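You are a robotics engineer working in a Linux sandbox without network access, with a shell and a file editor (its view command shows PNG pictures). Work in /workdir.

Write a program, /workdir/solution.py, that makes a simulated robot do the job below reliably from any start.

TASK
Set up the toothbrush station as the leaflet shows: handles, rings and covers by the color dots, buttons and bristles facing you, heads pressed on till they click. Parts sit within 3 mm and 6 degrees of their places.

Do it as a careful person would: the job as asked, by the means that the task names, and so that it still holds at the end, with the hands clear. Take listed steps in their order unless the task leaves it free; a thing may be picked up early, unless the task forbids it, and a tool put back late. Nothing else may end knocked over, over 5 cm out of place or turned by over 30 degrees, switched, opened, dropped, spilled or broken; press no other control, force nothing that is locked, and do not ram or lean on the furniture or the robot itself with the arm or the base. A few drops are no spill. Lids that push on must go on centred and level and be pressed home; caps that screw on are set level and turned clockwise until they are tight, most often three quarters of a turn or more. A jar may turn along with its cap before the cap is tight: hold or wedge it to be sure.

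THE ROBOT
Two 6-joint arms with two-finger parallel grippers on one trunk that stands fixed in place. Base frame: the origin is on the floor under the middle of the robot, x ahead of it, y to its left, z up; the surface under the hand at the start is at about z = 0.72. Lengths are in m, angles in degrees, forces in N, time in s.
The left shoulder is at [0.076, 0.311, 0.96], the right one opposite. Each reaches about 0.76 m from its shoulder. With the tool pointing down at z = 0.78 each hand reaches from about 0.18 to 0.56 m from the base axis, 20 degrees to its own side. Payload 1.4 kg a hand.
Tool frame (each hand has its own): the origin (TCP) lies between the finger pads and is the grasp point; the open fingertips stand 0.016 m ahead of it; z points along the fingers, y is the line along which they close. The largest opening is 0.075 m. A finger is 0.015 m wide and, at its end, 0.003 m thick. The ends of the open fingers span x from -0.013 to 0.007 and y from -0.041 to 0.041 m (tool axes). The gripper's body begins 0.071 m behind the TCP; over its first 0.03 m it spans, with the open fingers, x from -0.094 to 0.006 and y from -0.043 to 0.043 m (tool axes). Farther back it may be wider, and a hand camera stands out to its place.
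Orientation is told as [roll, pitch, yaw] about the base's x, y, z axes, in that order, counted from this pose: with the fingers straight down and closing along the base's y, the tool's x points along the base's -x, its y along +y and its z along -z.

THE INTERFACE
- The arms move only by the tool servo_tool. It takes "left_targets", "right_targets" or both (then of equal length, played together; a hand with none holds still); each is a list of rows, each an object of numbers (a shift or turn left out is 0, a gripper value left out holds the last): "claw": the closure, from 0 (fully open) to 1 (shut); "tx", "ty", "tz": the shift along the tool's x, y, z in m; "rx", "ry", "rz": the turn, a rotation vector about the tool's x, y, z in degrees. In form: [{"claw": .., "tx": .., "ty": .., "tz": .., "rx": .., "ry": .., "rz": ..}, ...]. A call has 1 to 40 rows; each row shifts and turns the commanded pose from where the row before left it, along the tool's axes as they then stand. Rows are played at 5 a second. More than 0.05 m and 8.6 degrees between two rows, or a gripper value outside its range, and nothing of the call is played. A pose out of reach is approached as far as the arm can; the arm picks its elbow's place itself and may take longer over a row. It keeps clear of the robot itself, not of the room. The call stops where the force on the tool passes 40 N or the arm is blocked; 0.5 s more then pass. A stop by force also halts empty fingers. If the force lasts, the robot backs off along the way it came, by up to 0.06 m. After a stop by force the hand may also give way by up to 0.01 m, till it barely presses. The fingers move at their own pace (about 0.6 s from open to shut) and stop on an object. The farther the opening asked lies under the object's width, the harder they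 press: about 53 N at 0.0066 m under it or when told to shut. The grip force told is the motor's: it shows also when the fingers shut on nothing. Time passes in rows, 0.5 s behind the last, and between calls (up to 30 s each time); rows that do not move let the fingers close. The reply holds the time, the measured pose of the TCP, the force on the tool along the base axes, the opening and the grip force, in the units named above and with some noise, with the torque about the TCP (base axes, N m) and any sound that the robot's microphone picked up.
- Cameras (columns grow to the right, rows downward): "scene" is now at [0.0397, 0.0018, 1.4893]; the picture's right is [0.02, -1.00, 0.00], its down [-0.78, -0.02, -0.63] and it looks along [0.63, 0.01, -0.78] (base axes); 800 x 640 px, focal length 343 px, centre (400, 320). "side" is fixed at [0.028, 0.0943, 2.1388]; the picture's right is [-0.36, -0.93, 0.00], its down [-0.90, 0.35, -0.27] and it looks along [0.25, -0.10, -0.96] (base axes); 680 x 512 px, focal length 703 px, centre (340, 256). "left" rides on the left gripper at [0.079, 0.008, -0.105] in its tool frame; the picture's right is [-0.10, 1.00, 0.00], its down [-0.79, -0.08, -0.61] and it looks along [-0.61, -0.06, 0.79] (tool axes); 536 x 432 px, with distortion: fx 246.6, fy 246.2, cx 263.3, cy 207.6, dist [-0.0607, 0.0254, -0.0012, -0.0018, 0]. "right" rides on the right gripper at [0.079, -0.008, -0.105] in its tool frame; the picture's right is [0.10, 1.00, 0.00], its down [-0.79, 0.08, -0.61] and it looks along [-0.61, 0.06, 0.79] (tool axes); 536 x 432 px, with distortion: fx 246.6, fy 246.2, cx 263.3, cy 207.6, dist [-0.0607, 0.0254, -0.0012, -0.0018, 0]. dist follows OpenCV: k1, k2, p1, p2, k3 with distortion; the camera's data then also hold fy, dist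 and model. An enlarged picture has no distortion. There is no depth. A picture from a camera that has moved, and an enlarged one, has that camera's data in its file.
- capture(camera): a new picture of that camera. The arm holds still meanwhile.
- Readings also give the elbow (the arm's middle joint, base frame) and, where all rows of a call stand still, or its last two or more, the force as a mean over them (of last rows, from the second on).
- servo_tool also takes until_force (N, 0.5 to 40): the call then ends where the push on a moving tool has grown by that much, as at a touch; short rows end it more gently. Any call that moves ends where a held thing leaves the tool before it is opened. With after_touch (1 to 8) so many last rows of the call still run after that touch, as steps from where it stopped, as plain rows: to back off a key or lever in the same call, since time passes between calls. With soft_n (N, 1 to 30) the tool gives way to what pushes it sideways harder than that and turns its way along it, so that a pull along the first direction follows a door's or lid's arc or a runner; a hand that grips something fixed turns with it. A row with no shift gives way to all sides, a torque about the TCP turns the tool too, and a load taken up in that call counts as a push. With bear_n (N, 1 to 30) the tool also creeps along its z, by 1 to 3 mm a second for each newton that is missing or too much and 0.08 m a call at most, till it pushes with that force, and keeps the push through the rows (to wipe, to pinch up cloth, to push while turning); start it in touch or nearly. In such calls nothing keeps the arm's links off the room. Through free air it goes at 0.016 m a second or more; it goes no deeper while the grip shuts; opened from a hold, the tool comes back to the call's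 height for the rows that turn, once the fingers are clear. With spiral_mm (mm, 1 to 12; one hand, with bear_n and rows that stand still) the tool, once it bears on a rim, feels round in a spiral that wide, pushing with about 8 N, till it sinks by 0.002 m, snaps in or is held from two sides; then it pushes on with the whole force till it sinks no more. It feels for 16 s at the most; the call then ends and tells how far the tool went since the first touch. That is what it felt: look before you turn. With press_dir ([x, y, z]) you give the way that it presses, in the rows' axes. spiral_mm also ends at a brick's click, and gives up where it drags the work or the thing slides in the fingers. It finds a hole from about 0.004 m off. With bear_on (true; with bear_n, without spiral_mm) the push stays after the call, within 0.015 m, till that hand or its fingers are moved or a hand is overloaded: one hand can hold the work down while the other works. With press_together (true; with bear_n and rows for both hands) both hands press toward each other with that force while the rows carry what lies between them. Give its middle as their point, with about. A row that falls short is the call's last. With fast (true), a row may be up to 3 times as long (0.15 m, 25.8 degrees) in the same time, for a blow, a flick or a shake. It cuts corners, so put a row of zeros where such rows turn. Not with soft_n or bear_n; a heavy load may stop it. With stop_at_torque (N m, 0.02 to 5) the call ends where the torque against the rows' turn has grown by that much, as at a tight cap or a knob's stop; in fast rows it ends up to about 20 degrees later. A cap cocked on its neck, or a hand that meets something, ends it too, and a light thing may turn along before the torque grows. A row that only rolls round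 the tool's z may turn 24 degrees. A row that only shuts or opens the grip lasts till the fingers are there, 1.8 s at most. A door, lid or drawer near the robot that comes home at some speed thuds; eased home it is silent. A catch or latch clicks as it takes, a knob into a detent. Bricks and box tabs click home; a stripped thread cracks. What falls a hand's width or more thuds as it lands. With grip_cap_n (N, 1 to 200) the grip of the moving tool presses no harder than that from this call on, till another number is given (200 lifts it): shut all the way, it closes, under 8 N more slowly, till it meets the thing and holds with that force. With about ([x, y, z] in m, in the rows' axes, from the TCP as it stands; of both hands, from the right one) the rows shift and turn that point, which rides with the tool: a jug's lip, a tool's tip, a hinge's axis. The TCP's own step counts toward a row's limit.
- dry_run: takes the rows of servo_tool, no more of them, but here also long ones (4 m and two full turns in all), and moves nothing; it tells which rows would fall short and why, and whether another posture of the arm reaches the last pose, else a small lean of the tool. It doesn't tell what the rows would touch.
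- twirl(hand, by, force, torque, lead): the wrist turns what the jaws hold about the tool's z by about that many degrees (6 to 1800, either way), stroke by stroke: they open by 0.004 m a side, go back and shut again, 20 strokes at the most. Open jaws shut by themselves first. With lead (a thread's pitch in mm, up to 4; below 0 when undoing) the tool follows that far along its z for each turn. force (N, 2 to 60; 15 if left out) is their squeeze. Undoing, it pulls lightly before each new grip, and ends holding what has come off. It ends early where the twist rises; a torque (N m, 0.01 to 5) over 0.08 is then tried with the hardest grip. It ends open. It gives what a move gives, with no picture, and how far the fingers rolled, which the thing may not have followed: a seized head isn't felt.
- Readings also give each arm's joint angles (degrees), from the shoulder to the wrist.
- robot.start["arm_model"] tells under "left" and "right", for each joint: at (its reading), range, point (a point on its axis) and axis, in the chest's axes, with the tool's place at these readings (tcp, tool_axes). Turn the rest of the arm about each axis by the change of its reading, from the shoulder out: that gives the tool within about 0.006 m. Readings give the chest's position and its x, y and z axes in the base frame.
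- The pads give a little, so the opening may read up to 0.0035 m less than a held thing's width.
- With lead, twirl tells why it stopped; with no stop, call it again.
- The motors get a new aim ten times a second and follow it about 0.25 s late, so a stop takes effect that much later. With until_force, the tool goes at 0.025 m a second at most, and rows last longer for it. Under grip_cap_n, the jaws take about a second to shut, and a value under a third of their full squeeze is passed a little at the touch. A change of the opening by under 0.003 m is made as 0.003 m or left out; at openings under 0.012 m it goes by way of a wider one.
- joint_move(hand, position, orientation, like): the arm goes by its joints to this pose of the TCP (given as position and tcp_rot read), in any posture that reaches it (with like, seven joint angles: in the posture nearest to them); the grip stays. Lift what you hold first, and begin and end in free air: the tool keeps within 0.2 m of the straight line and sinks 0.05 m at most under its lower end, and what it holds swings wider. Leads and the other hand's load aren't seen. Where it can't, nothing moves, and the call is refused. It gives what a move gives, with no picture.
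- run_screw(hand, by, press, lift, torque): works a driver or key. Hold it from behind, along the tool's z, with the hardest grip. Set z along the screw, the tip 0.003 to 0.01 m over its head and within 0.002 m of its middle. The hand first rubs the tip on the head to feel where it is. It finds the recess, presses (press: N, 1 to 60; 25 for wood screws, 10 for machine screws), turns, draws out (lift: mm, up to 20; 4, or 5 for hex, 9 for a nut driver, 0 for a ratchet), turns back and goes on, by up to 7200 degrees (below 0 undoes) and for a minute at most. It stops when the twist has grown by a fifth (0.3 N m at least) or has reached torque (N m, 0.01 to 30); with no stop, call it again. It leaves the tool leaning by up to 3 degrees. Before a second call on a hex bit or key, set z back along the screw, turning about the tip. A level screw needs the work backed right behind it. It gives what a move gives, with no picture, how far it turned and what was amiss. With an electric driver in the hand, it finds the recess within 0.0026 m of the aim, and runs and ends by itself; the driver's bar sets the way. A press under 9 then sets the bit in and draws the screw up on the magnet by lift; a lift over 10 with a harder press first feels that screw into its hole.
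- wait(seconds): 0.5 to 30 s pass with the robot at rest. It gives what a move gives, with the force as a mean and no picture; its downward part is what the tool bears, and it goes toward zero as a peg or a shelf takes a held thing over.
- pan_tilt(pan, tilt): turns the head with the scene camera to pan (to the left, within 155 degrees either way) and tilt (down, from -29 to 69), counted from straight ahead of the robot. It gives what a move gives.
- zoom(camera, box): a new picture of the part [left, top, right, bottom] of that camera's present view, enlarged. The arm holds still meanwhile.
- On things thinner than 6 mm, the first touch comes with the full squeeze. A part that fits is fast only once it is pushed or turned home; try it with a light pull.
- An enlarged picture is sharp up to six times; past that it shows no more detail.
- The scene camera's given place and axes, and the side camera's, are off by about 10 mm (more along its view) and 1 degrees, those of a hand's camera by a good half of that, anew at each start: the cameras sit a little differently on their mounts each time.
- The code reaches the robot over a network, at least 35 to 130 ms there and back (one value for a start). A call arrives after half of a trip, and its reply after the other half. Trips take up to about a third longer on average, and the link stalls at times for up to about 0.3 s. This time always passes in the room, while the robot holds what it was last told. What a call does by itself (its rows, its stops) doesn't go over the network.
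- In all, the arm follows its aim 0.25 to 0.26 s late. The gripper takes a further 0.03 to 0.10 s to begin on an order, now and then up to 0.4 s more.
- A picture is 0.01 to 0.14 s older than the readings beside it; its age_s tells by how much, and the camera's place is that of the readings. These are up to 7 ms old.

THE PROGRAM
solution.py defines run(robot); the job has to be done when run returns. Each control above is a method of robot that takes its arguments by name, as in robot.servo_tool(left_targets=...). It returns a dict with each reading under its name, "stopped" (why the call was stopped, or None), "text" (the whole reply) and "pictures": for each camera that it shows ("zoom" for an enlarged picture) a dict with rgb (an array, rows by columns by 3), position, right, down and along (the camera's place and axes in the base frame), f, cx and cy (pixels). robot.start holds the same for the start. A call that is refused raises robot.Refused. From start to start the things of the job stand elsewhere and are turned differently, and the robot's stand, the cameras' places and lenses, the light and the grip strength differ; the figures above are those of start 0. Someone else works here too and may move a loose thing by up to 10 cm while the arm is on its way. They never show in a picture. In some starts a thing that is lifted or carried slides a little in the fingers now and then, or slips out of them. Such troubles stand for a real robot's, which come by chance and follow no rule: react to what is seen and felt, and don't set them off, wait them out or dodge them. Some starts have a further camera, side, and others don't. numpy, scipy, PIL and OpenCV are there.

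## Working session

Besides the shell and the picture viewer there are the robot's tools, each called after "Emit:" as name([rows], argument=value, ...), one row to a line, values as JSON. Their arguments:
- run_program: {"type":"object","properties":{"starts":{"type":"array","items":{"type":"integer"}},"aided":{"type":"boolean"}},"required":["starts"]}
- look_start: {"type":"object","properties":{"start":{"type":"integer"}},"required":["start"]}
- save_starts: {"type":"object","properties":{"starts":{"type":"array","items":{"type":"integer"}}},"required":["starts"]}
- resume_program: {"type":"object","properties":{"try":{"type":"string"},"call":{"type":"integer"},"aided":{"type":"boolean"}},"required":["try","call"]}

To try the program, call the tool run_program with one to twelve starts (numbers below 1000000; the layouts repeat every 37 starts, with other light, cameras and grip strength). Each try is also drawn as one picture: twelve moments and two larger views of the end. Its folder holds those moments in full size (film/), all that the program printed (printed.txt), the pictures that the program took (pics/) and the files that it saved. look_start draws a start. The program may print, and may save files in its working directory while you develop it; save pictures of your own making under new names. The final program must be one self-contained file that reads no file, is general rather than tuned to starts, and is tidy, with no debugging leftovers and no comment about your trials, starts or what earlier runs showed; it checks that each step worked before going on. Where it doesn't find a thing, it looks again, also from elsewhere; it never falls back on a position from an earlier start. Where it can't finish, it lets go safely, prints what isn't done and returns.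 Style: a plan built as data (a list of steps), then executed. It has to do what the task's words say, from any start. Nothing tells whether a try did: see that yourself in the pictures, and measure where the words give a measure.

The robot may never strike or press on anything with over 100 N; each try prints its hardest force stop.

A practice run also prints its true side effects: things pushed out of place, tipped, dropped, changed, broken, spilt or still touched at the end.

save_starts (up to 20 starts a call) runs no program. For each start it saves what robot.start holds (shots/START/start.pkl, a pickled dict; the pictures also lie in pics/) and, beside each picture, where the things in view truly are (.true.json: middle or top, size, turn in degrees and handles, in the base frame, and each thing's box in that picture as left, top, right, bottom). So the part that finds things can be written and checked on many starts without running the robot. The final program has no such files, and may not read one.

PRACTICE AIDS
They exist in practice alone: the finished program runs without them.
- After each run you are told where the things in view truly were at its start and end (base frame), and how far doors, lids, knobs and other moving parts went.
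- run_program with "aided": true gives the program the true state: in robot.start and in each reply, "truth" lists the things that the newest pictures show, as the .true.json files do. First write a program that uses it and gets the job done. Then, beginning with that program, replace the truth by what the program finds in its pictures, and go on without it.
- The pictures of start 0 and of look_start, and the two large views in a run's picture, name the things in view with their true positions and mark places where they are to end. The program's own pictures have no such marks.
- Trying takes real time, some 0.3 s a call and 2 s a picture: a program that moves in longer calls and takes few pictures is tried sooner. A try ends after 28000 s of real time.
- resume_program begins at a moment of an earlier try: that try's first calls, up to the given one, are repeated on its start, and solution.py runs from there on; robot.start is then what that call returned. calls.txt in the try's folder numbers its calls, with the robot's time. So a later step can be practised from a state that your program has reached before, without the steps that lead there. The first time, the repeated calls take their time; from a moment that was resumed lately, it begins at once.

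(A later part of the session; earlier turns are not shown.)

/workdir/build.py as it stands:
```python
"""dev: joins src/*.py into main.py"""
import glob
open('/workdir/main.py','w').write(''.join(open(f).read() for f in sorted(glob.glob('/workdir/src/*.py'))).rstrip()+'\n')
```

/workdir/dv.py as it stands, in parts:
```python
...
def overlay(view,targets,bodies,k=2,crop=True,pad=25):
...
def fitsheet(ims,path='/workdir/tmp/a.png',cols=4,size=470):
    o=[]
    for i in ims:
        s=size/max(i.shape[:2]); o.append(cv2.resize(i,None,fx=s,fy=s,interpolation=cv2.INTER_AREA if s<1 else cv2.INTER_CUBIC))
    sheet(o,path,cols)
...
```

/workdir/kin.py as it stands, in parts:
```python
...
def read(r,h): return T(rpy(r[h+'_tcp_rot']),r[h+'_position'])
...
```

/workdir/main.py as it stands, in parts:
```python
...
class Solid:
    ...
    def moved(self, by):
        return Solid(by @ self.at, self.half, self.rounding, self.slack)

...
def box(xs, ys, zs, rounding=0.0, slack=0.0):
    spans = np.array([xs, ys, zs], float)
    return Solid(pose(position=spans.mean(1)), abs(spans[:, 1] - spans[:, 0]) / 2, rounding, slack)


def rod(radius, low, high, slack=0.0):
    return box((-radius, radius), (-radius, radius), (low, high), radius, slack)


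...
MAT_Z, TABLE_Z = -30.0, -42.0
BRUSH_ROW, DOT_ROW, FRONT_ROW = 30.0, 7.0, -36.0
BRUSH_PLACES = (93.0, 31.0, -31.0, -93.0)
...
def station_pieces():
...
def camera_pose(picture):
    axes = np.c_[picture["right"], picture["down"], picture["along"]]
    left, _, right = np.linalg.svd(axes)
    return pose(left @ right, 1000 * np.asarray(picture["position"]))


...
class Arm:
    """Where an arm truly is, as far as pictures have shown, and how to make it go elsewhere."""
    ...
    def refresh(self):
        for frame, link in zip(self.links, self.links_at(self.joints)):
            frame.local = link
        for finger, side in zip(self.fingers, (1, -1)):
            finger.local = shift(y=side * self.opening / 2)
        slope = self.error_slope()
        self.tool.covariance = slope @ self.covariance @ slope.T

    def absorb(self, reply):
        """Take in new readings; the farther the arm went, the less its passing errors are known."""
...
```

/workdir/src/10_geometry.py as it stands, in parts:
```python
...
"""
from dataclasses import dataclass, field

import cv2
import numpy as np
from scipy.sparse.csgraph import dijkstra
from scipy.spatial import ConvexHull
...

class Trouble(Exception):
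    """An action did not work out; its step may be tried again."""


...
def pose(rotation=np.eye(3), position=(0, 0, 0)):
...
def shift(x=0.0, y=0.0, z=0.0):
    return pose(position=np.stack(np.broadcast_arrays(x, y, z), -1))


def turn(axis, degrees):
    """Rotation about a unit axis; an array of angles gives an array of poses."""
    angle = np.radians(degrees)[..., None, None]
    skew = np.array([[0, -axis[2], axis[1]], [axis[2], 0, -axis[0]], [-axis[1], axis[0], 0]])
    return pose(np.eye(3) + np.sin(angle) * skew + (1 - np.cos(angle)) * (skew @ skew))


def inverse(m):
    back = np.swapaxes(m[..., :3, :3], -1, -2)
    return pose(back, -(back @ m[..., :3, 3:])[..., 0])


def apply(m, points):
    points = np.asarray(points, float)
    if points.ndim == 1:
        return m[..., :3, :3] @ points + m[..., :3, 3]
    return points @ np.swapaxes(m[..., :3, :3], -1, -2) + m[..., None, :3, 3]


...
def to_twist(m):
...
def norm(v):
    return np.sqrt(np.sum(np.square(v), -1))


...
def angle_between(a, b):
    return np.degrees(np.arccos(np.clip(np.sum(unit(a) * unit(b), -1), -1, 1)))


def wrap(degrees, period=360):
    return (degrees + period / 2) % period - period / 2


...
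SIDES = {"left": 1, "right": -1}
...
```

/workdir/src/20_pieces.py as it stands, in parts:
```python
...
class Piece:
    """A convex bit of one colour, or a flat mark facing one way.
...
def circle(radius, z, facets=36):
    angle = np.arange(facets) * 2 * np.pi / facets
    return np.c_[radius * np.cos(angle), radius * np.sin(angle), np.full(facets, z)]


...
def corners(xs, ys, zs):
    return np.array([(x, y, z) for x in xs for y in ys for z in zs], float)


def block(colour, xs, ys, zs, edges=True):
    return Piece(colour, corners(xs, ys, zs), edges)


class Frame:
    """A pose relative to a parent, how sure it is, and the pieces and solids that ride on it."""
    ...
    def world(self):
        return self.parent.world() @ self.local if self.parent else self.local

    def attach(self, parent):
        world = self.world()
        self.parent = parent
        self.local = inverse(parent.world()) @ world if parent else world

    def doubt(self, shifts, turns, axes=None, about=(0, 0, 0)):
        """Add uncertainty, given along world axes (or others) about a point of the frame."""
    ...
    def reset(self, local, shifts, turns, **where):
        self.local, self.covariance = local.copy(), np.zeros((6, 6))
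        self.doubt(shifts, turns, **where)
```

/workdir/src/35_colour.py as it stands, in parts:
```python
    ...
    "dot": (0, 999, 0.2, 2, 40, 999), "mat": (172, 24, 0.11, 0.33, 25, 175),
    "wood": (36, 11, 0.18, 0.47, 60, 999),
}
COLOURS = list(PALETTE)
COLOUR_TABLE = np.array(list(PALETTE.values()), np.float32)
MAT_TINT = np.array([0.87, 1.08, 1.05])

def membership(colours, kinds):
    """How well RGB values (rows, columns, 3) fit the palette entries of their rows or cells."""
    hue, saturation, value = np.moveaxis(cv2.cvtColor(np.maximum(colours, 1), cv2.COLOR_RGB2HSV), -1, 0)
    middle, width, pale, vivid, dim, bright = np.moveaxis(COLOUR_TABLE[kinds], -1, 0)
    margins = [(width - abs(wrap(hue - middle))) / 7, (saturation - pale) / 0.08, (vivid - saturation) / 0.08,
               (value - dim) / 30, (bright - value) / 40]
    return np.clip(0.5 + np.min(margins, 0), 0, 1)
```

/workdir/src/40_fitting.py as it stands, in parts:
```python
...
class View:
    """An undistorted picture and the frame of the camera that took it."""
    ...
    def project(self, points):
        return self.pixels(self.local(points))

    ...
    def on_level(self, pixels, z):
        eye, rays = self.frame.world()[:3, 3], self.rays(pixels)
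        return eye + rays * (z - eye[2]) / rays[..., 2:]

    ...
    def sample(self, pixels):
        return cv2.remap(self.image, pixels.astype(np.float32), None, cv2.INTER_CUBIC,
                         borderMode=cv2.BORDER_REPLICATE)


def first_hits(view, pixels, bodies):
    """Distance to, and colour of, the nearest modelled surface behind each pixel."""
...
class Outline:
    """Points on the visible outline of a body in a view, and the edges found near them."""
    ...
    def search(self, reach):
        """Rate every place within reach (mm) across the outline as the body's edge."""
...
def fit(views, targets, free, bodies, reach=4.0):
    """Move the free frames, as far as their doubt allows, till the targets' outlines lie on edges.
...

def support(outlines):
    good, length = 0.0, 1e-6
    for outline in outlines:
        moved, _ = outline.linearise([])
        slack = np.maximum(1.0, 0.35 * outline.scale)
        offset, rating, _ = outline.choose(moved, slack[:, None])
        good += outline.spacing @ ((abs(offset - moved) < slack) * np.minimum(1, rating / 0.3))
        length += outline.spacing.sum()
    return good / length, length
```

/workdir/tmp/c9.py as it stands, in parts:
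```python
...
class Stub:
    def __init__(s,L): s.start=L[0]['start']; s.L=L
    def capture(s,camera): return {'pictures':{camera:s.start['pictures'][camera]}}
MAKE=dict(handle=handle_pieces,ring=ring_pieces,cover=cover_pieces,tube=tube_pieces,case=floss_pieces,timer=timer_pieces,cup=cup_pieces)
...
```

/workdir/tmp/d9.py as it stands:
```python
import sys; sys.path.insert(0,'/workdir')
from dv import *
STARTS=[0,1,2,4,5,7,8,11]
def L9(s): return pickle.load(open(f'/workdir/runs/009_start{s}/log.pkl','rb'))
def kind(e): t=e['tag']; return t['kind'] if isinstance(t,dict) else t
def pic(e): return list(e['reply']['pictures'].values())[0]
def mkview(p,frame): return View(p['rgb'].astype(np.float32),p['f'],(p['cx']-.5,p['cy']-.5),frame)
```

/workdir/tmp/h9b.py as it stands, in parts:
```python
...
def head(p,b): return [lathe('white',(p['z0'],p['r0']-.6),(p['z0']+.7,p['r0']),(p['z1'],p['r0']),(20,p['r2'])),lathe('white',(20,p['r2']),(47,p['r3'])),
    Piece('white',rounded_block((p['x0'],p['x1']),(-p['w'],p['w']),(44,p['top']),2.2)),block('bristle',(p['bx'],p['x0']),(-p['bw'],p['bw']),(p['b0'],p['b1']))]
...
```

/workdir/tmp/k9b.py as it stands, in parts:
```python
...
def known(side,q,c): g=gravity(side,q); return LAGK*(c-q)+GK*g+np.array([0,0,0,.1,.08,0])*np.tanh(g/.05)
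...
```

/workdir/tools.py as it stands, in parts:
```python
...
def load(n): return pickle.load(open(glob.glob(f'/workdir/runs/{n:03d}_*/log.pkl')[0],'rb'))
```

```bash
cd /workdir && python - <<'E'
p='src/35_colour.py'; s=open(p).read()
s=s.replace('''    "wood": (36, 11, 0.18, 0.47, 60, 999),
''','''    "wood": (36, 11, 0.18, 0.47, 60, 999), "paper": (0, 999, -1, 0.2, 100, 999),
''')
s=s.replace('''COLOUR_TABLE = np''','''BRUSH_COLOURS = COLOURS[:4]
COLOUR_TABLE = np''')
open(p,'w').write(s)
p='src/20_pieces.py'; s=open(p).read()
s=s.replace('''    def attach(self, parent):''','''    def points(self):
        return apply(self.world(), np.vstack([piece.points for piece in self.pieces]))

    def attach(self, parent):''')
open(p,'w').write(s)
E
cat > src/32_kinds.py <<'E'
# ---------------------------------------------------------------- the parts

@dataclass(frozen=True)
class Kind:
    """What is known of a kind of part.  Its origin is the middle of its lower end."""

    pieces: object
    solids: tuple
    period: float                       # turn about its axis that changes nothing; 0 if round
    holds: tuple                        # heights at which the pads take it, best first
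    squeeze: float
    seat: float                         # height of its origin over the station's top or a handle's foot
    gate: float                         # how far over its seat it has to be lined up
    sides: tuple = tuple(range(0, 360, 15))     # directions that the fingers may come from
    bites: tuple = (10, 7, 5)           # how far the fingertips may reach past the hold
    pitch: float = 25.0                 # best lean of the fingers from its axis
    peg: float = 0.0                    # how high it is laid out over the mat

    @property
    def height(self):
        return max(solid.at[2, 3] + solid.half[2] for solid in self.solids)


def around(*directions, spread=(0,)):
    return tuple(direction + offset for direction in directions for offset in spread)


SHOULDER_TOP, COLLAR_TOP, SHAFT_TOP = 122.0, 128.5, 146.8
KINDS = {
    "handle": Kind(handle_pieces, (rod(13, 0, SHOULDER_TOP), rod(4.5, SHOULDER_TOP, SHAFT_TOP)), 360,
                   (72, 64, 80, 90), 40, -25, 25, around(0, 180, spread=(0, -15, 15, -30, 30)), pitch=55),
    "tube": Kind(tube_pieces, (rod(14, 0, 50), box((-10, 10), (-20.6, 20.6), (50, 99.5))), 180,
                 (48, 56), 14, -25, 25, around(0, 90, 180, 270), pitch=35),
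    "cup": Kind(cup_pieces, (rod(20.1, 0, 48),), 0, (41,), 10, -25, 25),
    "floss": Kind(floss_pieces, (box((-7.9, 7.9), (-19.7, 19.7), (0, 49.8)),), 180,
                  (41,), 20, -25, 25, around(0, 90, 180, 270)),
    "timer": Kind(timer_pieces, (rod(10, 0, 70),), 0, (66, 56), 18, -25, 25),
    "cover": Kind(cover_pieces, (rod(12.5, 0, 31),), 0, (19,), 14, COLLAR_TOP + 38, 28),
    "head": Kind(head_pieces, (rod(8, 0, 66),), 360, (18,), 45, COLLAR_TOP, SHAFT_TOP - COLLAR_TOP, pitch=15),
    "ring": Kind(ring_pieces, (rod(10, 0, 6),), 0, (3.5,), 14, SHOULDER_TOP, COLLAR_TOP - SHOULDER_TOP,
                 bites=(3.5,), pitch=20, peg=8),
}


class Part(Frame):
    """One thing to set up.  Its state is "unseen", "loose", "held" or "placed"."""

    def __init__(self, sort, colour=None):
        self.sort, self.colour, self.kind = sort, colour, KINDS[sort]
        super().__init__(pieces=self.kind.pieces(colour), solids=self.kind.solids)
        self.state, self.touched = "unseen", False

    def __str__(self):
        return f"the {self.colour} {self.sort}" if self.colour else f"the {self.sort}"

    def middle(self):
        return apply(self.world(), Z * self.kind.height / 2)


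E
cat > src/45_seeking.py <<'E'
# ---------------------------------------------------------------- seeking by colour

class Evidence:
    """A coarse copy of a view; it tells where a colour shows that the known bodies don't explain."""

    def __init__(self, view, bodies):
        image = cv2.resize(view.image, None, fx=0.5, fy=0.5, interpolation=cv2.INTER_AREA)
        self.view = View(image, view.focal / 2, (view.centre - 0.5) / 2, view.frame)
        self.depth, self.known = np.full(image.shape[:2], np.inf), np.full(image.shape[:2], -1)
        self.fits, self.explained = {}, np.zeros(image.shape[:2], np.float32)
        for body in bodies:
            self.include(body)

    def render(self, body):
        """The window of the picture around a body, and the body's depth and colour in it."""
        pixels = self.view.project(body.points())
        left, top = np.clip(pixels.min(0), 0, self.view.size - 1).astype(int)
        right, bottom = np.clip(pixels.max(0) + 2, 1, self.view.size).astype(int)
        grid = np.stack(np.meshgrid(np.arange(left, right), np.arange(top, bottom)), -1)
        depth, colour = first_hits(self.view, grid.reshape(-1, 2), [body])
        return np.s_[top:bottom, left:right], depth.reshape(grid.shape[:2]), colour.reshape(grid.shape[:2])

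    def include(self, body):
        window, depth, colour = self.render(body)
        nearer = depth < self.depth[window]
        self.depth[window][nearer], self.known[window][nearer] = depth[nearer], colour[nearer]
        self.explained[window][nearer] = membership(self.view.image[window], colour)[nearer]

    def surplus(self, colour):
        """From 1 where the colour shows unexplained to -1 where what is known shows instead."""
        if colour not in self.fits:
            self.fits[colour] = membership(self.view.image, colour)
        fits = self.fits[colour]
        return fits - np.maximum(self.explained, 0.3 * (1 - fits))

    def match(self, body, reach=0):
        """The body's best shift in the picture, within reach (mm).

        Returns that shift, the area that then speaks for the body, and the area of it in view.
        """
        (rows, columns), depth, colour = self.render(body)
        shown = depth < self.depth[rows, columns] + 10
        if not shown.any():
            return np.zeros(2), 0.0, 0.0
        cell = np.median(depth[shown]) / self.view.focal
        margin = int(reach / cell)
        region = np.s_[rows.start:rows.stop + 2 * margin, columns.start:columns.stop + 2 * margin]
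        scores = sum(cv2.matchTemplate(np.pad(self.surplus(index), margin)[region],
                                       (shown & (colour == index)).astype(np.float32), cv2.TM_CCORR)
                     for index in np.unique(colour[shown]))
        _, score, _, best = cv2.minMaxLoc(scores)
        return np.subtract(best, margin), score * cell ** 2, shown.sum() * cell ** 2

    def seeds(self, part, count=3):
        """Pixels around which the part's colours show on the mat, the table or the station."""
        ground = np.isin(self.known, [COLOURS.index(name) for name in ("mat", "wood", "white", "dot")])
        own = {COLOURS.index(piece.colour) for piece in part.pieces if piece.colour not in ("hole", "steel")}
        shows = ground * np.max([self.surplus(colour) for colour in own], 0).clip(0)
        if not ground.any():
            return []
        cell = np.median(self.depth[ground]) / self.view.focal
        size = max(part.kind.height, 20) / cell
        heap = cv2.GaussianBlur(shows, (0, 0), size / 5) * 2 * np.pi * (size * cell / 5) ** 2
        seeds = []
        while len(seeds) < count and heap.max() > 25:
            seeds.append(cv2.minMaxLoc(heap)[3])
            cv2.circle(heap, seeds[-1], int(0.7 * size), 0, -1)
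        return np.array(seeds, float)


E
cat > src/60_scene.py <<'E'
# ---------------------------------------------------------------- what stands where

TABLE_HEIGHT = 720.0
HEAD_AIMS = ((0, 62), (0, 45), (25, 55), (-25, 55))
MAT = ((-100.5, 196), (-396, 396))
SUPPORTS = ((0.0, (-65, 65), (-130, 130)), (MAT_Z, (-104, 200), (-400, 400)), (TABLE_Z, (-999, 999), (-999, 999)))
MAT_HALVES = [corners((-130, 330), ys, (TABLE_Z, 20)) for ys in ((20, 480), (-480, -20))]
TABLE_HALVES = [corners((-170, 560), ys, (TABLE_Z, 20)) for ys in ((0, 620), (-620, 0))]
HEADINGS = turn(Z, np.arange(0, 360, 15))
RESTS = {"upright": pose()[None], "lying": HEADINGS @ turn(Y, 90),
         "leaning": HEADINGS @ turn(Y, 45), "upside down": turn(X, 180)[None]}
LEAFLET_LEAN = turn(Y, 29)


def fixtures():
    """The table with its basket, the mat, the station and the leaflet (origin at its foot)."""
    basket = (101, 388), (-603, -420), (TABLE_Z, 24)
    table = Frame(pieces=[block("wood", (-162, 578), (-600, 600), (-70, TABLE_Z), edges=False),
                          block("paper", *basket, edges=False)],
                  solids=[box((-165, 600), (-620, 620), (-120, TABLE_Z), slack=3), box(*basket)])
    mat = Frame(pieces=[block("mat", *MAT, (MAT_Z - 0.1, MAT_Z))],
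                solids=[box(*SUPPORTS[1][1:], (-60, MAT_Z), slack=3)])
    station = Frame(pieces=station_pieces(), solids=[box(*SUPPORTS[0][1:], (-60, 0), slack=2)])
    sheet = corners((0, 0.1), (-211, 211), (0, 307))
    leaflet = Frame(shift(230, 0, TABLE_Z), pieces=[Piece("paper", apply(LEAFLET_LEAN, sheet))],
                    solids=[box((-1, 60), (-214, 214), (0, 310)).moved(LEAFLET_LEAN)])
    return table, mat, station, leaflet


class Scene:
    """The robot's picture of the table, and the ways to keep it true."""

    def __init__(self, robot):
        self.robot = robot
        self.arms = [Arm(robot, name) for name in SIDES]
        self.table, self.mat, self.station, self.leaflet = self.fixtures = fixtures()
        self.pegs = []
        self.parts = [Part(sort, colour) for sort in KINDS for colour in
                      (BRUSH_COLOURS if sort in ("handle", "ring", "cover") else [None] * (4 if sort == "head" else 1))]
        self.head, self.dots = Frame(), {}
        self.lenses = {arm.name: arm.lens for arm in self.arms}
        self.cameras = {"scene": self.head} | {arm.name: arm.camera for arm in self.arms}
        self.gains = dict.fromkeys(self.cameras, np.ones(3, np.float32))
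        self.stand_at(shift(-350, 0, TABLE_Z - TABLE_HEIGHT))

    def stand_at(self, base):
        self.base = base
        for arm in self.arms:
            arm.base = base
            arm.refresh()

    def seen(self):
        return [part for part in self.parts if part.state != "unseen"]

    def bodies(self):
        """Everything that shows in pictures."""
        limbs = [limb for arm in self.arms for limb in arm.links + arm.fingers if limb.pieces]
        return [*self.fixtures, *self.seen(), *limbs]

    def obstacles(self, arm, but=()):
        things = [thing for thing in (*self.fixtures, *self.pegs, *self.seen()) if thing not in but]
        solids = [solid.moved(thing.world()) for thing in things for solid in thing.solids]
        return solids + arm.trunk() + next(other for other in self.arms if other is not arm).solids()

    def view_of(self, camera, picture):
        return View(picture["rgb"] * self.gains[camera], picture["f"],
                    (picture["cx"] - 0.5, picture["cy"] - 0.5), self.cameras[camera])

    def picture(self, camera, points=None, margin=12.0):
        """A picture that holds the points, as much enlarged as they allow; all the view without."""
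        lens = self.lenses[camera]
        size = np.array(lens["rgb"].shape[1::-1], float)
        middle, half = size / 2, size / 2
        if points is not None:
            local = apply(inverse(self.cameras[camera].world()), points)
            depth = np.maximum(local[:, 2:], 20)
            pixels = lens["f"] * local[:, :2] / depth + (lens["cx"], lens["cy"])
            spare = margin * lens["f"] / np.median(depth)
            low, high = np.clip(pixels.min(0) - spare, 0, size), np.clip(pixels.max(0) + spare, 0, size)
            half = half * np.clip(max((high - low) / size), 1 / 6, 1)
            middle = np.clip((low + high) / 2, half, size - half)
        reply = self.robot.zoom(camera=camera, box=np.r_[middle - half, middle + half].tolist())
        return self.view_of(camera, reply["pictures"]["zoom"])

    def balance(self, camera, view):
        """Correct a camera's colour cast by the mat's known colour."""
        evidence = Evidence(view, self.bodies())
        shown = evidence.view.image[evidence.known == COLOURS.index("mat")]
        if len(shown) > 300:
            tint = np.median(shown, 0)
            gain = np.clip(MAT_TINT * tint.mean() / tint, 0.8, 1.25).astype(np.float32)
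            self.gains[camera], view.image = self.gains[camera] * gain, view.image * gain

    @staticmethod
    def slide(body, evidence, reach):
        """Slide a body along its level to where its colours show best; returns the area that agrees."""
        anchor = body.local[:3, 3]
        offset, score, _ = evidence.match(body, reach)
        body.local = pose(body.local[:3, :3], evidence.view.on_level(evidence.view.project(anchor) + offset, anchor[2]))
        return score

    def find_station(self):
        """Find the station with the head's camera and make it the origin; False if it doesn't show."""
        for pan, tilt in HEAD_AIMS:
            self.robot.pan_tilt(pan=pan, tilt=tilt)
            self.robot.wait(seconds=0.5)
            self.lenses["scene"] = self.robot.capture(camera="scene")["pictures"]["scene"]
            told = camera_pose(self.lenses["scene"])
            self.head.local = self.base @ told
            view = self.picture("scene")
            evidence, guesses = Evidence(view, []), []
            for yaw in range(-30, 31, 6):
                guess = Frame(turn(Z, yaw), pieces=self.station.pieces + self.mat.pieces)
                self.slide(guess, evidence, 300)
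                guesses.append((self.slide(guess, evidence, 40), guess.local))
            self.head.reset(inverse(max(guesses, key=lambda guess: guess[0])[1]) @ self.head.local, 10, 1)
            self.head.doubt(10, (0, 0, 3), about=apply(inverse(self.head.local), np.zeros(3)))
            self.balance("scene", view)
            marks = [self.station, self.mat]
            fit([view], marks, [self.head], marks, 30)
            self.head.doubt(3, 0.3)
            views = [view, self.picture("scene", self.station.points())]
            if fit(views, marks, [self.head], marks, 5)[self.station][0] > 0.6:
                found = self.head.local @ inverse(told)
                level = turn(Z, np.degrees(np.arctan2(found[1, 0], found[0, 0])))
                self.stand_at(shift(*self.head.local[:3, 3] - apply(level, told[:3, 3])) @ level)
                self.read_dots(views[1])
                self.find_leaflet(view)
                return True
        return False

    def read_dots(self, view):
        spots = view.project(np.array([apply(shift(DOT_ROW, y), circle(3, 0, 12)) for y in BRUSH_PLACES]))
        colours = np.median(view.sample(spots), 1)[:, None]
        hues = cv2.cvtColor(colours, cv2.COLOR_RGB2HSV)[..., 0]
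        places, choices = linear_sum_assignment(abs(wrap(hues - COLOUR_TABLE[:len(BRUSH_COLOURS), 0])))
        self.dots = {BRUSH_COLOURS[choice]: BRUSH_PLACES[place] for place, choice in zip(places, choices)}

    def find_leaflet(self, view):
        evidence = Evidence(view, [self.table, self.mat, self.station])
        for reach in (120, 30):
            self.slide(self.leaflet, evidence, reach)
        self.leaflet.doubt((15, 15, 1), (0.2, 2, 3))
        fit([view], [self.leaflet], [self.leaflet], self.fixtures, 25)

    def lay(self, part, orientation, view, pixel):
        """Put a part, turned so, on whatever lies behind a pixel, with its middle on that pixel."""
        centred = orientation @ shift(z=-part.kind.height / 2)
        part.local = centred
        above = -part.points()[:, 2].min() + part.kind.peg * (not part.touched)
        for level, xs, ys in SUPPORTS:
            middle = view.on_level(pixel, level + above)
            if xs[0] < middle[0] < xs[1] and ys[0] < middle[1] < ys[1]:
                break
        part.local = shift(*middle) @ centred

    def best_rest(self, part, evidence, pixel, orientations, reach):
        """Lay a part near a pixel in the one of the orientations that its colours speak for most."""
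        guesses = []
        for orientation in orientations:
            self.lay(part, orientation, evidence.view, pixel)
            offset, score, area = evidence.match(part, reach)
            guesses.append((score, score / max(area, 40), pixel + offset, orientation))
        _, quality, pixel, orientation = max(guesses, key=lambda guess: guess[0])
        self.lay(part, orientation, evidence.view, pixel)
        return quality, pixel, orientation

    def find(self, part, views, evidences):
        """Look for an unseen part in the views, in every way in which it may rest."""
        bodies, found = self.bodies() + [part], []
        seeds = [(evidence, seed) for evidence in evidences for seed in evidence.seeds(part)]
        rolls = turn(Z, np.arange(0, part.kind.period or 1, 15))
        for (rest, orientations), (evidence, seed) in product(RESTS.items(), seeds):
            quality, pixel, orientation = self.best_rest(part, evidence, seed, orientations, 8 + part.kind.height / 2)
            if quality < 0.2:
                continue
            self.best_rest(part, evidence, pixel, orientation @ rolls, 8)
            height, tilt = (5, 12) if rest == "leaning" else (1, 4 if rest == "lying" else 1)
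            about = Z * part.kind.height / 2
            part.reset(part.local, (3, 3, height), (tilt, tilt, 8 * (rest != "upright")), about=about)
            part.doubt(0, (0, 0, 10 * bool(part.kind.period)), axes=part.local)
            share, length = fit(views, [part], [part], bodies, 6)[part]
            _, score, area = evidence.match(part)
            merit = share * min(1, length / 30) * np.clip(score / max(area, 40) / 0.6, 0, 1)
            found.append((merit - 0.05 * (rest != "upright"), part.local, part.covariance))
            if merit > 0.8:
                break
        if found and max(merit for merit, *_ in found) > 0.45:
            _, part.local, part.covariance = max(found, key=lambda guess: guess[0])
            part.state = "loose"
            for evidence in evidences:
                evidence.include(part)

    def survey(self, views):
        """Forget the loose parts that the views show to be gone, then look for all unseen ones."""
        bodies = self.bodies()
        for part in self.parts:
            if part.state == "loose":
                outlines = [Outline(view, part, bodies) for view in views]
                outlines = [outline for outline in outlines if len(outline.points) >= 8]
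                for outline in outlines:
                    outline.search(3)
                share, length = support(outlines, 2.0)
                if length > 30 and share < 0.45:
                    part.state = "unseen"
        missing = [part for part in self.parts if part.state == "unseen"]
        if missing:
            evidences = [Evidence(view, self.bodies()) for view in views]
            for part in missing:
                self.find(part, views, evidences)


E
python - <<'E'
p='/workdir/src/40_fitting.py'; s=open(p).read()
s=s.replace('''def support(outlines):
''','''def support(outlines, tolerance=0.35):
    """The share of the outlines that lies within the tolerance (mm) of an edge, and their length."""
''').replace("np.maximum(1.0, 0.35 * outline.scale)","np.maximum(1.0, tolerance * outline.scale)")
open(p,'w').write(s)
p='/workdir/src/10_geometry.py'; s=open(p).read()
s=s.replace("from dataclasses import dataclass, field\n","from dataclasses import dataclass\nfrom itertools import product\n").replace("from scipy.sparse.csgraph","from scipy.optimize import linear_sum_assignment\nfrom scipy.sparse.csgraph")
open(p,'w').write(s)
E
python build.py
cat > tmp/sv.py <<'E'
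from d9 import *
from c9 import Stub
import json,glob,sys
def truth(s):
    T={}
    for f in glob.glob(f'/workdir/shots/{s}/pics/*.true.json'):
        for t in json.load(open(f))['things']: T[t['name']]=t
    return T
class R(Stub):
    def __init__(s,L): Stub.__init__(s,L); s.P={k:[pic(e) for e in L if kind(e)==k] for k in('scene','tile','st')}; s.z=[s.P['scene'][0],s.P['st'][0]]+s.P['tile'][:2]
    def capture(s,camera): return {'pictures':{camera:s.P['scene'][0] if camera=='scene' else s.start['pictures'][camera]}}
    def zoom(s,camera,box): return {'pictures':{'zoom':s.z.pop(0)}}
    def pan_tilt(s,**k): pass
    def wait(s,**k): pass
ims=[]
for s in map(int,sys.argv[1:]) if len(sys.argv)>1 else STARTS:
    L=L9(s); O=L[0]['O']+(2.5,-.5,-4); r=R(L); S=Scene(r); last=[e for e in L if kind(e)=='head'][0]['reply']
    for a in S.arms: a.absorb(last)
    t=time.process_time(); ok=S.find_station(); t1=time.process_time()
    print('==',s,ok,'base err',to_twist(S.base@shift(*O)).round(1),S.dots,'leaflet',to_twist(S.leaflet.local).round(0),S.gains['scene'])
    V=[S.picture('scene',h) for h in MAT_HALVES]; S.survey(V); print('t %.1f %.1f'%(t1-t,time.process_time()-t1),end=' '); T=truth(s)
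    for p in S.parts:
        if p.state=='unseen': print('MISSING',p,end='; '); continue
        if p.sort=='head': print('head',to_twist(p.local)[[0,1,5]].round(0),end='; '); continue
        t=[t for n,t in T.items() if (p.sort in n or p.sort=='floss' and 'case' in n) and (p.colour or '') in n][0]
        d=p.middle()-(np.array(t['centre'])*1e3-O); tilt=angle_between(p.local[:3,2],Z); yaw=np.degrees(np.arctan2(p.local[1,0],p.local[0,0]))
        dy=wrap(yaw-t['yaw']-90,180) if p.sort in('tube','floss') else angle_between(p.local[:3,0],-Z) if p.sort=='handle' else 0
        if norm(d)>3 or abs(tilt-t['tilt'])>3 or abs(dy)>4: print('OFF',p,d.round(1),round(tilt),t['tilt'],round(dy),end='; ')
    t=time.process_time(); b=[p.local for p in S.parts]; S.survey(V); print('again %.1f'%(time.process_time()-t),[str(p) for p,x in zip(S.parts,b) if p.local is not x])
    ims+=[overlay(v,S.seen()+[S.leaflet],S.bodies(),crop=False) for v in V]
fitsheet(ims[:4],cols=2,size=800)
E
cd tmp && python sv.py 5 7
```

```text
== 5 True base err [ -5.5 -22.3  -6.2   0.    0.   -0.7] {'blue': 93.0, 'green': 31.0, 'pink': -31.0, 'yellow': -93.0} leaflet [227.   0. -43.  -0.   1.  -0.] [0.98 0.99 1.03]
t 0.5 6.5 OFF the blue handle [ 0.7 -0.  -0.7] 90 90 4; OFF the tube [ 0.4 -0.5  0.8] 0 0 8; OFF the timer [ 3.2  0.3 -5.2] 49 45 0; OFF the pink cover [-4.9 -4.6  8.1] 39 90 0; head [103. 180.  -0.]; head [103. 232.  -1.]; head [ 103. -232.    1.]; head [ 103. -180.    1.]; OFF the blue ring [ 0.1  0.  -0.1] 180 0 0; again 0.1 []
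== 7 True base err [-7.4  7.7 14.9  0.   0.   0.9] {'blue': 93.0, 'green': 31.0, 'pink': -31.0, 'yellow': -93.0} leaflet [228.  -0. -43.   0.   0.   0.] [0.94 0.99 1.07]
t 0.6 6.3 OFF the blue handle [ 0.5 -0.3 -0.5] 90 90 5; OFF the blue cover [ 0.3 -0.2  0.6] 94 90 0; MISSING the pink cover; head [103. 180.   0.]; head [102. 232.  -1.]; head [ 103. -232.    2.]; head [ 103. -180.    0.]; OFF the blue ring [ 0.1 -0.2 -0.1] 180 0 0; MISSING the pink ring; MISSING the yellow ring; again 1.2 ['the pink cover', 'the pink ring', 'the yellow ring']
```

View /workdir/tmp/a.png

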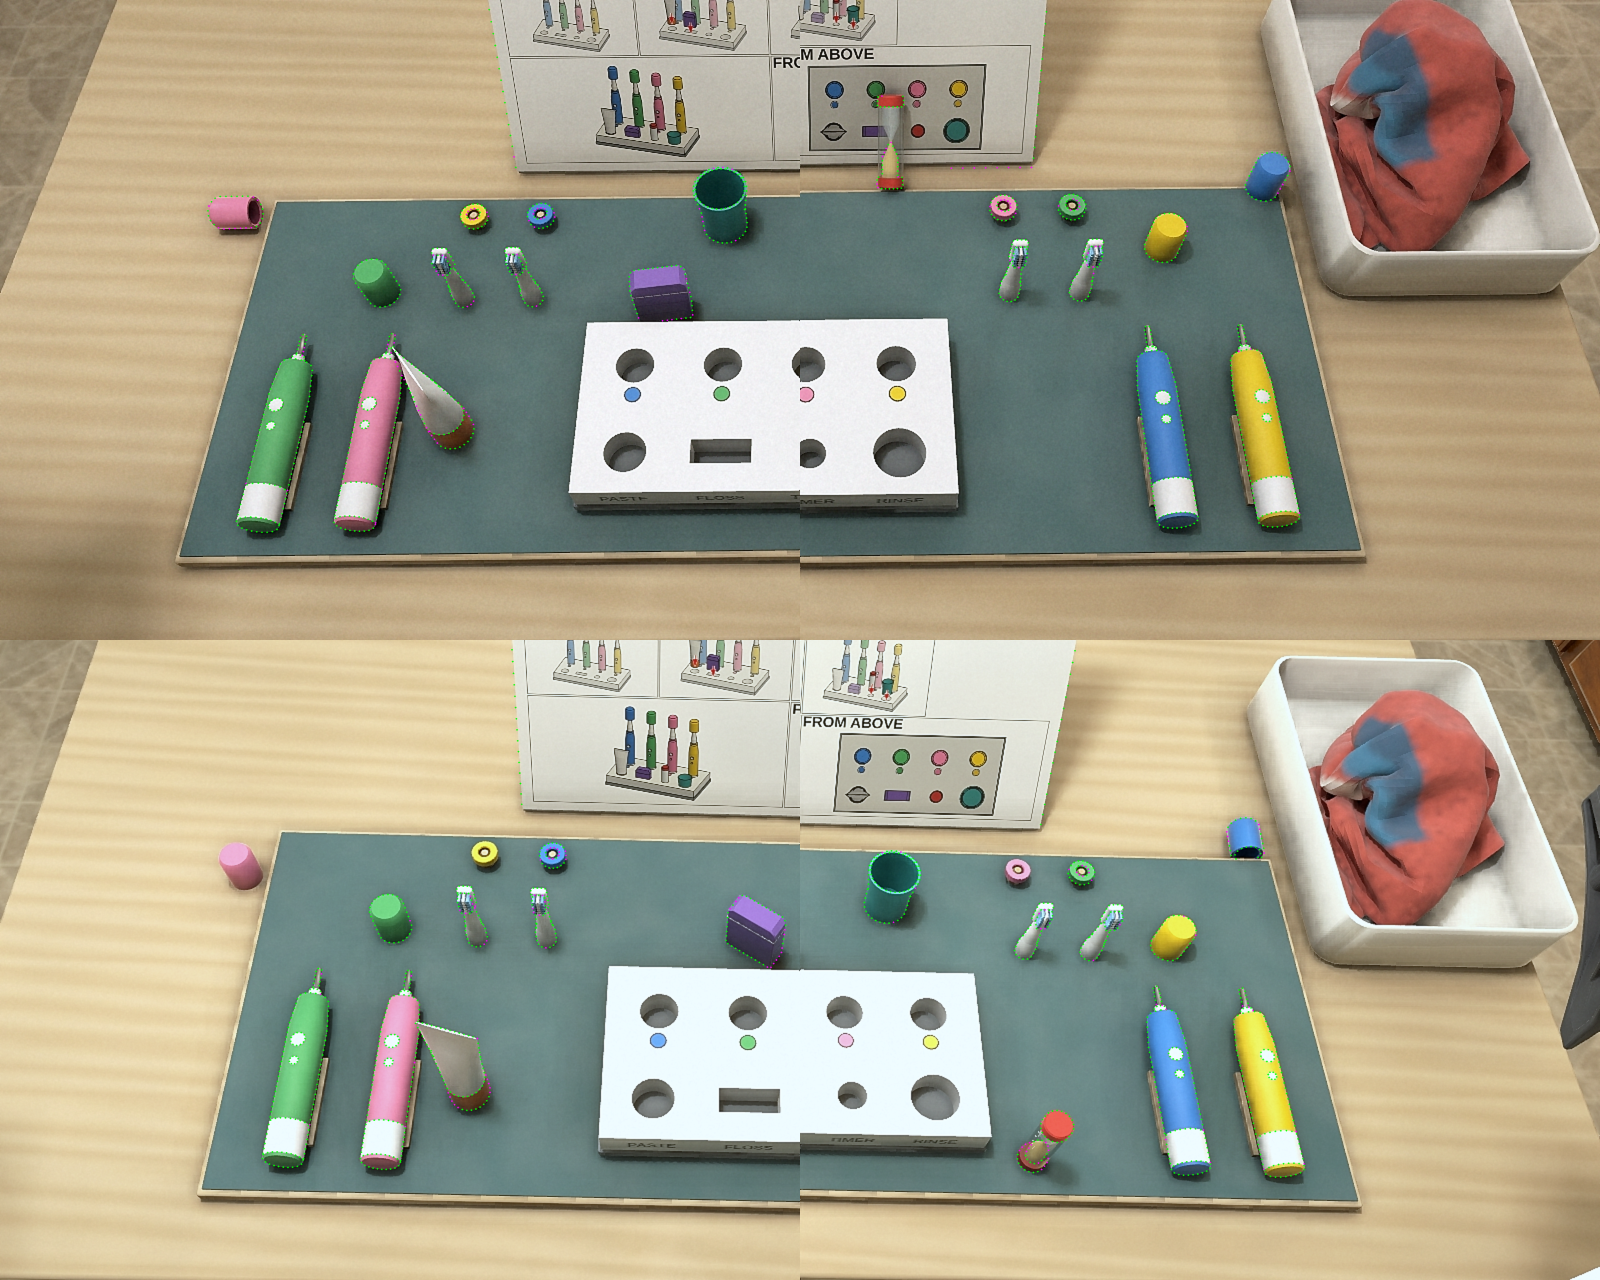

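```bash
cd /workdir && python - <<'E'
p='src/60_scene.py'; s=open(p).read()
s=s.replace('''        return View(picture["rgb"] * self.gains[camera], picture["f"],
                    (picture["cx"] - 0.5, picture["cy"] - 0.5), self.cameras[camera])''','''        return View(balanced(picture["rgb"], self.gains[camera]), picture["f"],
                    (picture["cx"] - 0.5, picture["cy"] - 0.5), self.cameras[camera])''')
s=s.replace("self.gains[camera] * gain, view.image * gain","self.gains[camera] * gain, balanced(view.image, gain)")
open(p,'w').write(s)
p='src/35_colour.py'; s=open(p).read()
s=s.replace('''def membership(''','''def balanced(image, gains):
    """The image under channel gains, such that what was overexposed stays so."""
    return np.minimum(image * (gains / gains.min()), 255)


def membership(''')
open(p,'w').write(s)
E
python build.py; cd tmp; cat > sv2.py <<'E'
import sys; sys.argv=['x','7']
exec(open('sv.py').read().split('ims=[]')[0])
for s in STARTS:
    L=L9(s); O=L[0]['O']+(2.5,-.5,-4); r=R(L); S=Scene(r); S.find_station(); V=[S.picture('scene',h) for h in MAT_HALVES]; T=truth(s); o=f'{s}: '
    for n,t in T.items():
        if n.split()[0] in('pink','yellow') and n.split()[-1]!='handle':
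            c=np.array(t['centre'])*1e3-O; v=V[0 if c[1]>0 else 1]
            P=circle(8,3,12)+c if 'ring' in n else circle(6,15*(t['tilt']<5),12)+c
            h=cv2.cvtColor(v.sample(v.project(P)[None]),cv2.COLOR_RGB2HSV)[0]; o+=f"{n[0]}{n.split()[-1][0]} {np.median(h,0).round(2)} "
    print(o)
E
python sv2.py
```

```text
0: pr [337.07   0.34 243.96] pc [335.96   0.36 242.79] yr [ 51.     0.73 243.8 ] yc [ 50.46   0.74 241.49] 
1: pr [336.01   0.35 215.71] pc [334.18   0.32 222.46] yr [ 52.67   0.66 221.92] yc [ 51.86   0.72 219.25] 
2: pr [334.34   0.33 254.62] pc [330.48   0.31 254.3 ] yr [ 54.96   0.67 254.31] yc [ 52.35   0.74 253.94] 
4: pr [328.     0.27 253.96] pc [335.51   0.36 243.88] yr [ 60.16   0.52 254.79] yc [ 55.83   0.65 254.79] 
5: pr [337.56   0.37 241.22] pc [340.81   0.41 220.4 ] yr [ 51.38   0.75 243.93] yc [ 50.24   0.77 238.21] 
7: pr [316.57   0.21 254.63] pc [321.74   0.26 254.95] yr [ 60.05   0.57 254.93] yc [ 60.23   0.65 255.  ] 
8: pr [338.93   0.37 244.12] pc [337.53   0.37 249.33] yr [ 50.57   0.73 251.57] yc [ 49.77   0.77 242.67] 
11: pr [333.88   0.29 243.65] pc [334.67   0.36 231.74] yr [ 55.23   0.55 247.34] yc [ 52.88   0.68 240.5 ] 
```

```bash
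cd /workdir && python - <<'E'
p='src/35_colour.py'; s=open(p).read()
s=s.replace('''    margins = [(width - abs(wrap(hue - middle))) / 7, (saturation - pale) / 0.08, (vivid - saturation) / 0.08,
               (value - dim) / 30, (bright - value) / 40]''','''    glare = np.clip((value - 246) / 8, 0, 1)
    margins = [(width + 15 * glare - abs(wrap(hue - middle))) / 7, (saturation - pale + 0.08 * glare) / 0.08,
               (vivid - saturation) / 0.08, (value - dim) / 30, (bright - value) / 40]''')
open(p,'w').write(s)
p='src/60_scene.py'; s=open(p).read()
s=s.replace('''            found.append((merit''','''            note(part, rest, quality, share, length, score / max(area, 40), merit)
            found.append((merit''')
open(p,'w').write(s)
p='src/10_geometry.py'; s=open(p).read()
s=s.replace('''class Trouble''','''def note(*_, **__): pass


class Trouble''')
open(p,'w').write(s)
E
python build.py; cd tmp; sed -i 's/^ims=\[\]/ims=[]\nimport os\nif os.environ.get("V"): m.note=lambda p,*a:print("\\n   ",p,*[x if isinstance(x,str) else round(float(x),2) for x in a],end=" ") if any(w in str(p) for w in os.environ["V"].split(",")) else None/' sv.py; V="pink cover,blue ring,timer,floss,cup" python sv.py 5
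```

```text
== 5 True base err [ -5.4 -22.3  -6.2   0.    0.   -0.7] {'blue': 93.0, 'green': 31.0, 'pink': -31.0, 'yellow': -93.0} leaflet [227.   0. -43.  -0.   1.  -0.] [0.98 0.99 1.03]

    the cup upright 0.92 0.91 271.81 0.92 0.91 
    the floss upright 0.79 0.78 136.83 0.81 0.78 
    the floss upright 0.71 0.78 136.83 0.81 0.78 
    the floss upright 0.77 0.78 136.83 0.81 0.78 
    the floss lying 0.55 0.69 118.71 0.72 0.69 
    the floss lying 0.93 0.64 118.99 0.76 0.64 
    the floss lying 0.51 0.44 154.96 0.54 0.4 
    the floss leaning 0.63 0.45 157.26 0.62 0.45 
    the floss leaning 0.54 0.45 157.26 0.62 0.45 
    the floss leaning 0.62 0.45 157.26 0.62 0.45 
    the floss upside down 0.81 0.68 140.85 0.81 0.68 
    the floss upside down 0.68 0.68 140.85 0.81 0.68 
    the floss upside down 0.78 0.68 140.85 0.81 0.68 
    the timer leaning 0.6 0.81 138.52 0.7 0.81 
    the pink cover upright 0.42 0.42 107.14 0.38 0.27 
    the pink cover upright 0.46 0.42 107.14 0.38 0.27 
    the pink cover upright 0.36 0.42 107.14 0.38 0.27 
    the pink cover lying 0.79 0.77 158.68 0.75 0.77 
    the pink cover lying 0.8 0.77 158.68 0.75 0.77 
    the pink cover lying 0.4 0.75 110.74 0.6 0.75 
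    the pink cover leaning 0.61 0.8 107.34 0.63 0.8 
    the blue ring upright 0.85 0.68 92.64 0.81 0.68 
    the blue ring upright 0.86 0.68 92.64 0.81 0.68 
    the blue ring upright 0.86 0.68 92.64 0.81 0.68 
    the blue ring lying 0.7 0.61 85.93 0.7 0.61 
    the blue ring lying 0.7 0.58 85.6 0.69 0.58 
    the blue ring lying 0.7 0.61 85.93 0.7 0.61 
    the blue ring leaning 0.77 0.6 97.14 0.67 0.6 
    the blue ring leaning 0.77 0.6 97.14 0.67 0.6 
    the blue ring leaning 0.77 0.6 97.14 0.67 0.6 
    the blue ring upside down 0.85 0.81 92.67 0.85 0.81 t 0.5 6.4 OFF the blue handle [ 0.7 -0.  -0.7] 90 90 4; OFF the tube [ 0.4 -0.5  0.8] 0 0 8; OFF the timer [ 4.4  0.3 -6. ] 47 45 0; OFF the pink cover [-4.9 -4.6  8.1] 39 90 0; head [103. 180.  -0.]; head [104. 232.  -0.]; head [ 103. -232.    1.]; head [ 103. -180.    1.]; OFF the blue ring [ 0.1  0.  -0.1] 180 0 0; again 0.1 []
```

```bash
cd /workdir && python - <<'E'
p='src/45_seeking.py'; s=open(p).read()
a=s.index("        heap = cv2.GaussianBlur"); b=s.index("        return np.array(seeds, float)")
s=s[:a]+'''        seeds = []
        while len(seeds) < count:
            _, peak, _, seed = cv2.minMaxLoc(cv2.GaussianBlur(shows, (0, 0), size / 5))
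            if peak * 2 * np.pi * (size * cell / 5) ** 2 < 25:
                break
            seeds.append(seed)
            cv2.circle(shows, seed, int(0.75 * size), 0, -1)
'''+s[b:]
open(p,'w').write(s)
p='src/60_scene.py'; s=open(p).read()
a=s.index("    def best_rest"); b=s.index("    def survey")
s=s[:a]+'''    def best_rest(self, part, evidence, pixel, orientations, reach):
        """Lay a part near a pixel in that of the orientations which its colours speak for most."""
        guesses = []
        for orientation in orientations:
            self.lay(part, orientation, evidence.view, pixel)
            offset, score, _ = evidence.match(part, reach)
            guesses.append((score, pixel + offset, orientation))
        score, pixel, orientation = max(guesses, key=lambda guess: guess[0])
        self.lay(part, orientation, evidence.view, pixel)
        return score, pixel, orientation

    def explain(self, part, views, evidence, seed):
        """How well the part explains a patch of colour, and its likeliest pose there with its doubt."""
        kind, bodies, found = part.kind, self.bodies() + [part], [(0, None, None)]
        rolls = turn(Z, np.arange(0, kind.period or 1, 15))
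        guesses = {rest: self.best_rest(part, evidence, seed, RESTS[rest], 8 + kind.height / 2) for rest in kind.rests}
        most = max(score for score, *_ in guesses.values())
        for rest, (score, pixel, orientation) in guesses.items():
            if score < max(40, 0.4 * most):
                continue
            self.best_rest(part, evidence, pixel, orientation @ rolls, 8)
            height, tilt, heading, rarity = REST_DOUBTS[rest]
            part.reset(part.local, (3, 3, height), (tilt, tilt, heading), about=Z * kind.height / 2)
            part.doubt(0, (0, 0, 10 * bool(kind.period)), axes=part.local)
            share, length = fit(views, [part], [part], bodies, 6)[part]
            _, score, area = evidence.match(part)
            merit = share * min(1, length / 40) * np.clip(score / max(most, 0.6 * area), 0, 1) - rarity
            note(part, rest, share, length, score / max(area, 40), score / most, merit)
            found.append((merit, part.local, part.covariance))
        return max(found, key=lambda guess: guess[0])

    def find(self, part, views, evidences):
        """Look for an unseen part wherever its colours show."""
        found = [(0.35, None, None)]
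        for evidence in evidences:
            for seed in evidence.seeds(part):
                if found[-1][0] < 0.7:
                    found.append(self.explain(part, views, evidence, seed))
        _, local, covariance = max(found, key=lambda guess: guess[0])
        if local is not None:
            part.local, part.covariance, part.state = local, covariance, "loose"
            for evidence in evidences:
                evidence.include(part)

'''+s[b:]
s=s.replace('''LEAFLET_LEAN =''','''# For each way to rest: the doubt of height, tilt and heading, and how much less likely it is.
REST_DOUBTS = {"upright": (1, 0.7, 0, 0), "lying": (1, 3, 8, 0.03),
               "leaning": (5, 12, 12, 0.15), "upside down": (1, 0.7, 0, 0.08)}
LEAFLET_LEAN =''')
open(p,'w').write(s)
p='src/32_kinds.py'; s=open(p).read()
s=s.replace('''    peg: float = 0.0                    # how high it is laid out over the mat
''','''    peg: float = 0.0                    # how high it is laid out over the mat
    rests: tuple = ("upright", "lying", "leaning", "upside down")
''').replace("pitch=20, peg=8)",'pitch=20, peg=8, rests=("upright", "leaning"))')
open(p,'w').write(s)
E
python build.py; cd tmp; python sv.py | sed 's/head \[[^]]*\]; //g; s/{.*}//'
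```

```text
== 0 True base err [ 3.   4.  14.2  0.   0.   0.4]  leaflet [234.  -1. -42.   0.   0.   0.] [1.01 0.99 1.  ]
t 0.6 9.6 OFF the blue handle [ 0.5 -0.3 -0.4] 90 90 5; again 0.1 []
== 1 True base err [4.6 0.2 3.4 0.  0.  0.2]  leaflet [232.  -0. -42.  -0.  -2.  -0.] [0.95 0.99 1.06]
t 0.7 10.6 OFF the blue handle [ 0.6 -0.3 -0.5] 90 90 5; OFF the tube [ 0.6 -0.5  0.7] 1 0 7; MISSING the head; again 1.3 ['the head']
== 2 True base err [ 5.5  0.2 11.1  0.   0.   0.1]  leaflet [220. -12. -42.  -0.   0.  -0.] [0.98 0.99 1.03]
t 0.8 8.5 OFF the blue handle [ 0.6 -0.2 -0.4] 90 90 5; OFF the tube [-0.2  0.2  0.8] 0 0 -5; again 0.1 []
== 4 True base err [-4.2 -8.3 -4.7  0.   0.  -0.8]  leaflet [222.  74. -44.  -0.   0.   1.] [0.94 0.99 1.07]
t 0.5 8.4 OFF the blue handle [ 0.5 -0.4 -0.4] 90 90 5; again 0.1 []
== 5 True base err [ -5.4 -22.3  -6.2   0.    0.   -0.7]  leaflet [227.   0. -43.  -0.   1.  -0.] [0.98 0.99 1.03]
t 0.4 8.6 OFF the blue handle [ 0.7 -0.  -0.7] 90 90 4; OFF the tube [ 0.4 -0.5  0.8] 0 0 8; OFF the timer [ 4.3  0.2 -5.9] 47 45 0; OFF the blue cover [ 0.8 -0.3 -2.8] 85 0 0; again 0.1 []
== 7 True base err [-7.3  7.8 14.9  0.   0.   0.9]  leaflet [230.  -1. -42.  -0.  -1.   0.] [0.94 0.99 1.07]
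t 0.5 8.6 OFF the blue handle [ 0.5 -0.4 -0.5] 90 90 5; OFF the blue cover [ 0.5 -0.2  0.3] 94 90 0; again 0.1 []
== 8 True base err [-12.4   2.1  14.8   0.    0.    0.5]  leaflet [234.   1. -42.  -0.   0.  -0.] [1.01 1.   0.99]
t 0.5 7.7 OFF the blue handle [ 0.5 -0.2 -0.3] 90 90 5; MISSING the tube; OFF the blue cover [ 0.6 -0.4 -2.5] 91 0 0; again 0.8 ['the tube']
== 11 True base err [-10.4  -5.3   7.7   0.    0.   -0.1]  leaflet [234.  -0. -41.  -0.   0.  -0.] [0.99 0.99 1.03]
t 0.5 7.9 OFF the blue handle [ 0.7 -0.3 -0.6] 90 90 5; again 0.1 []
```

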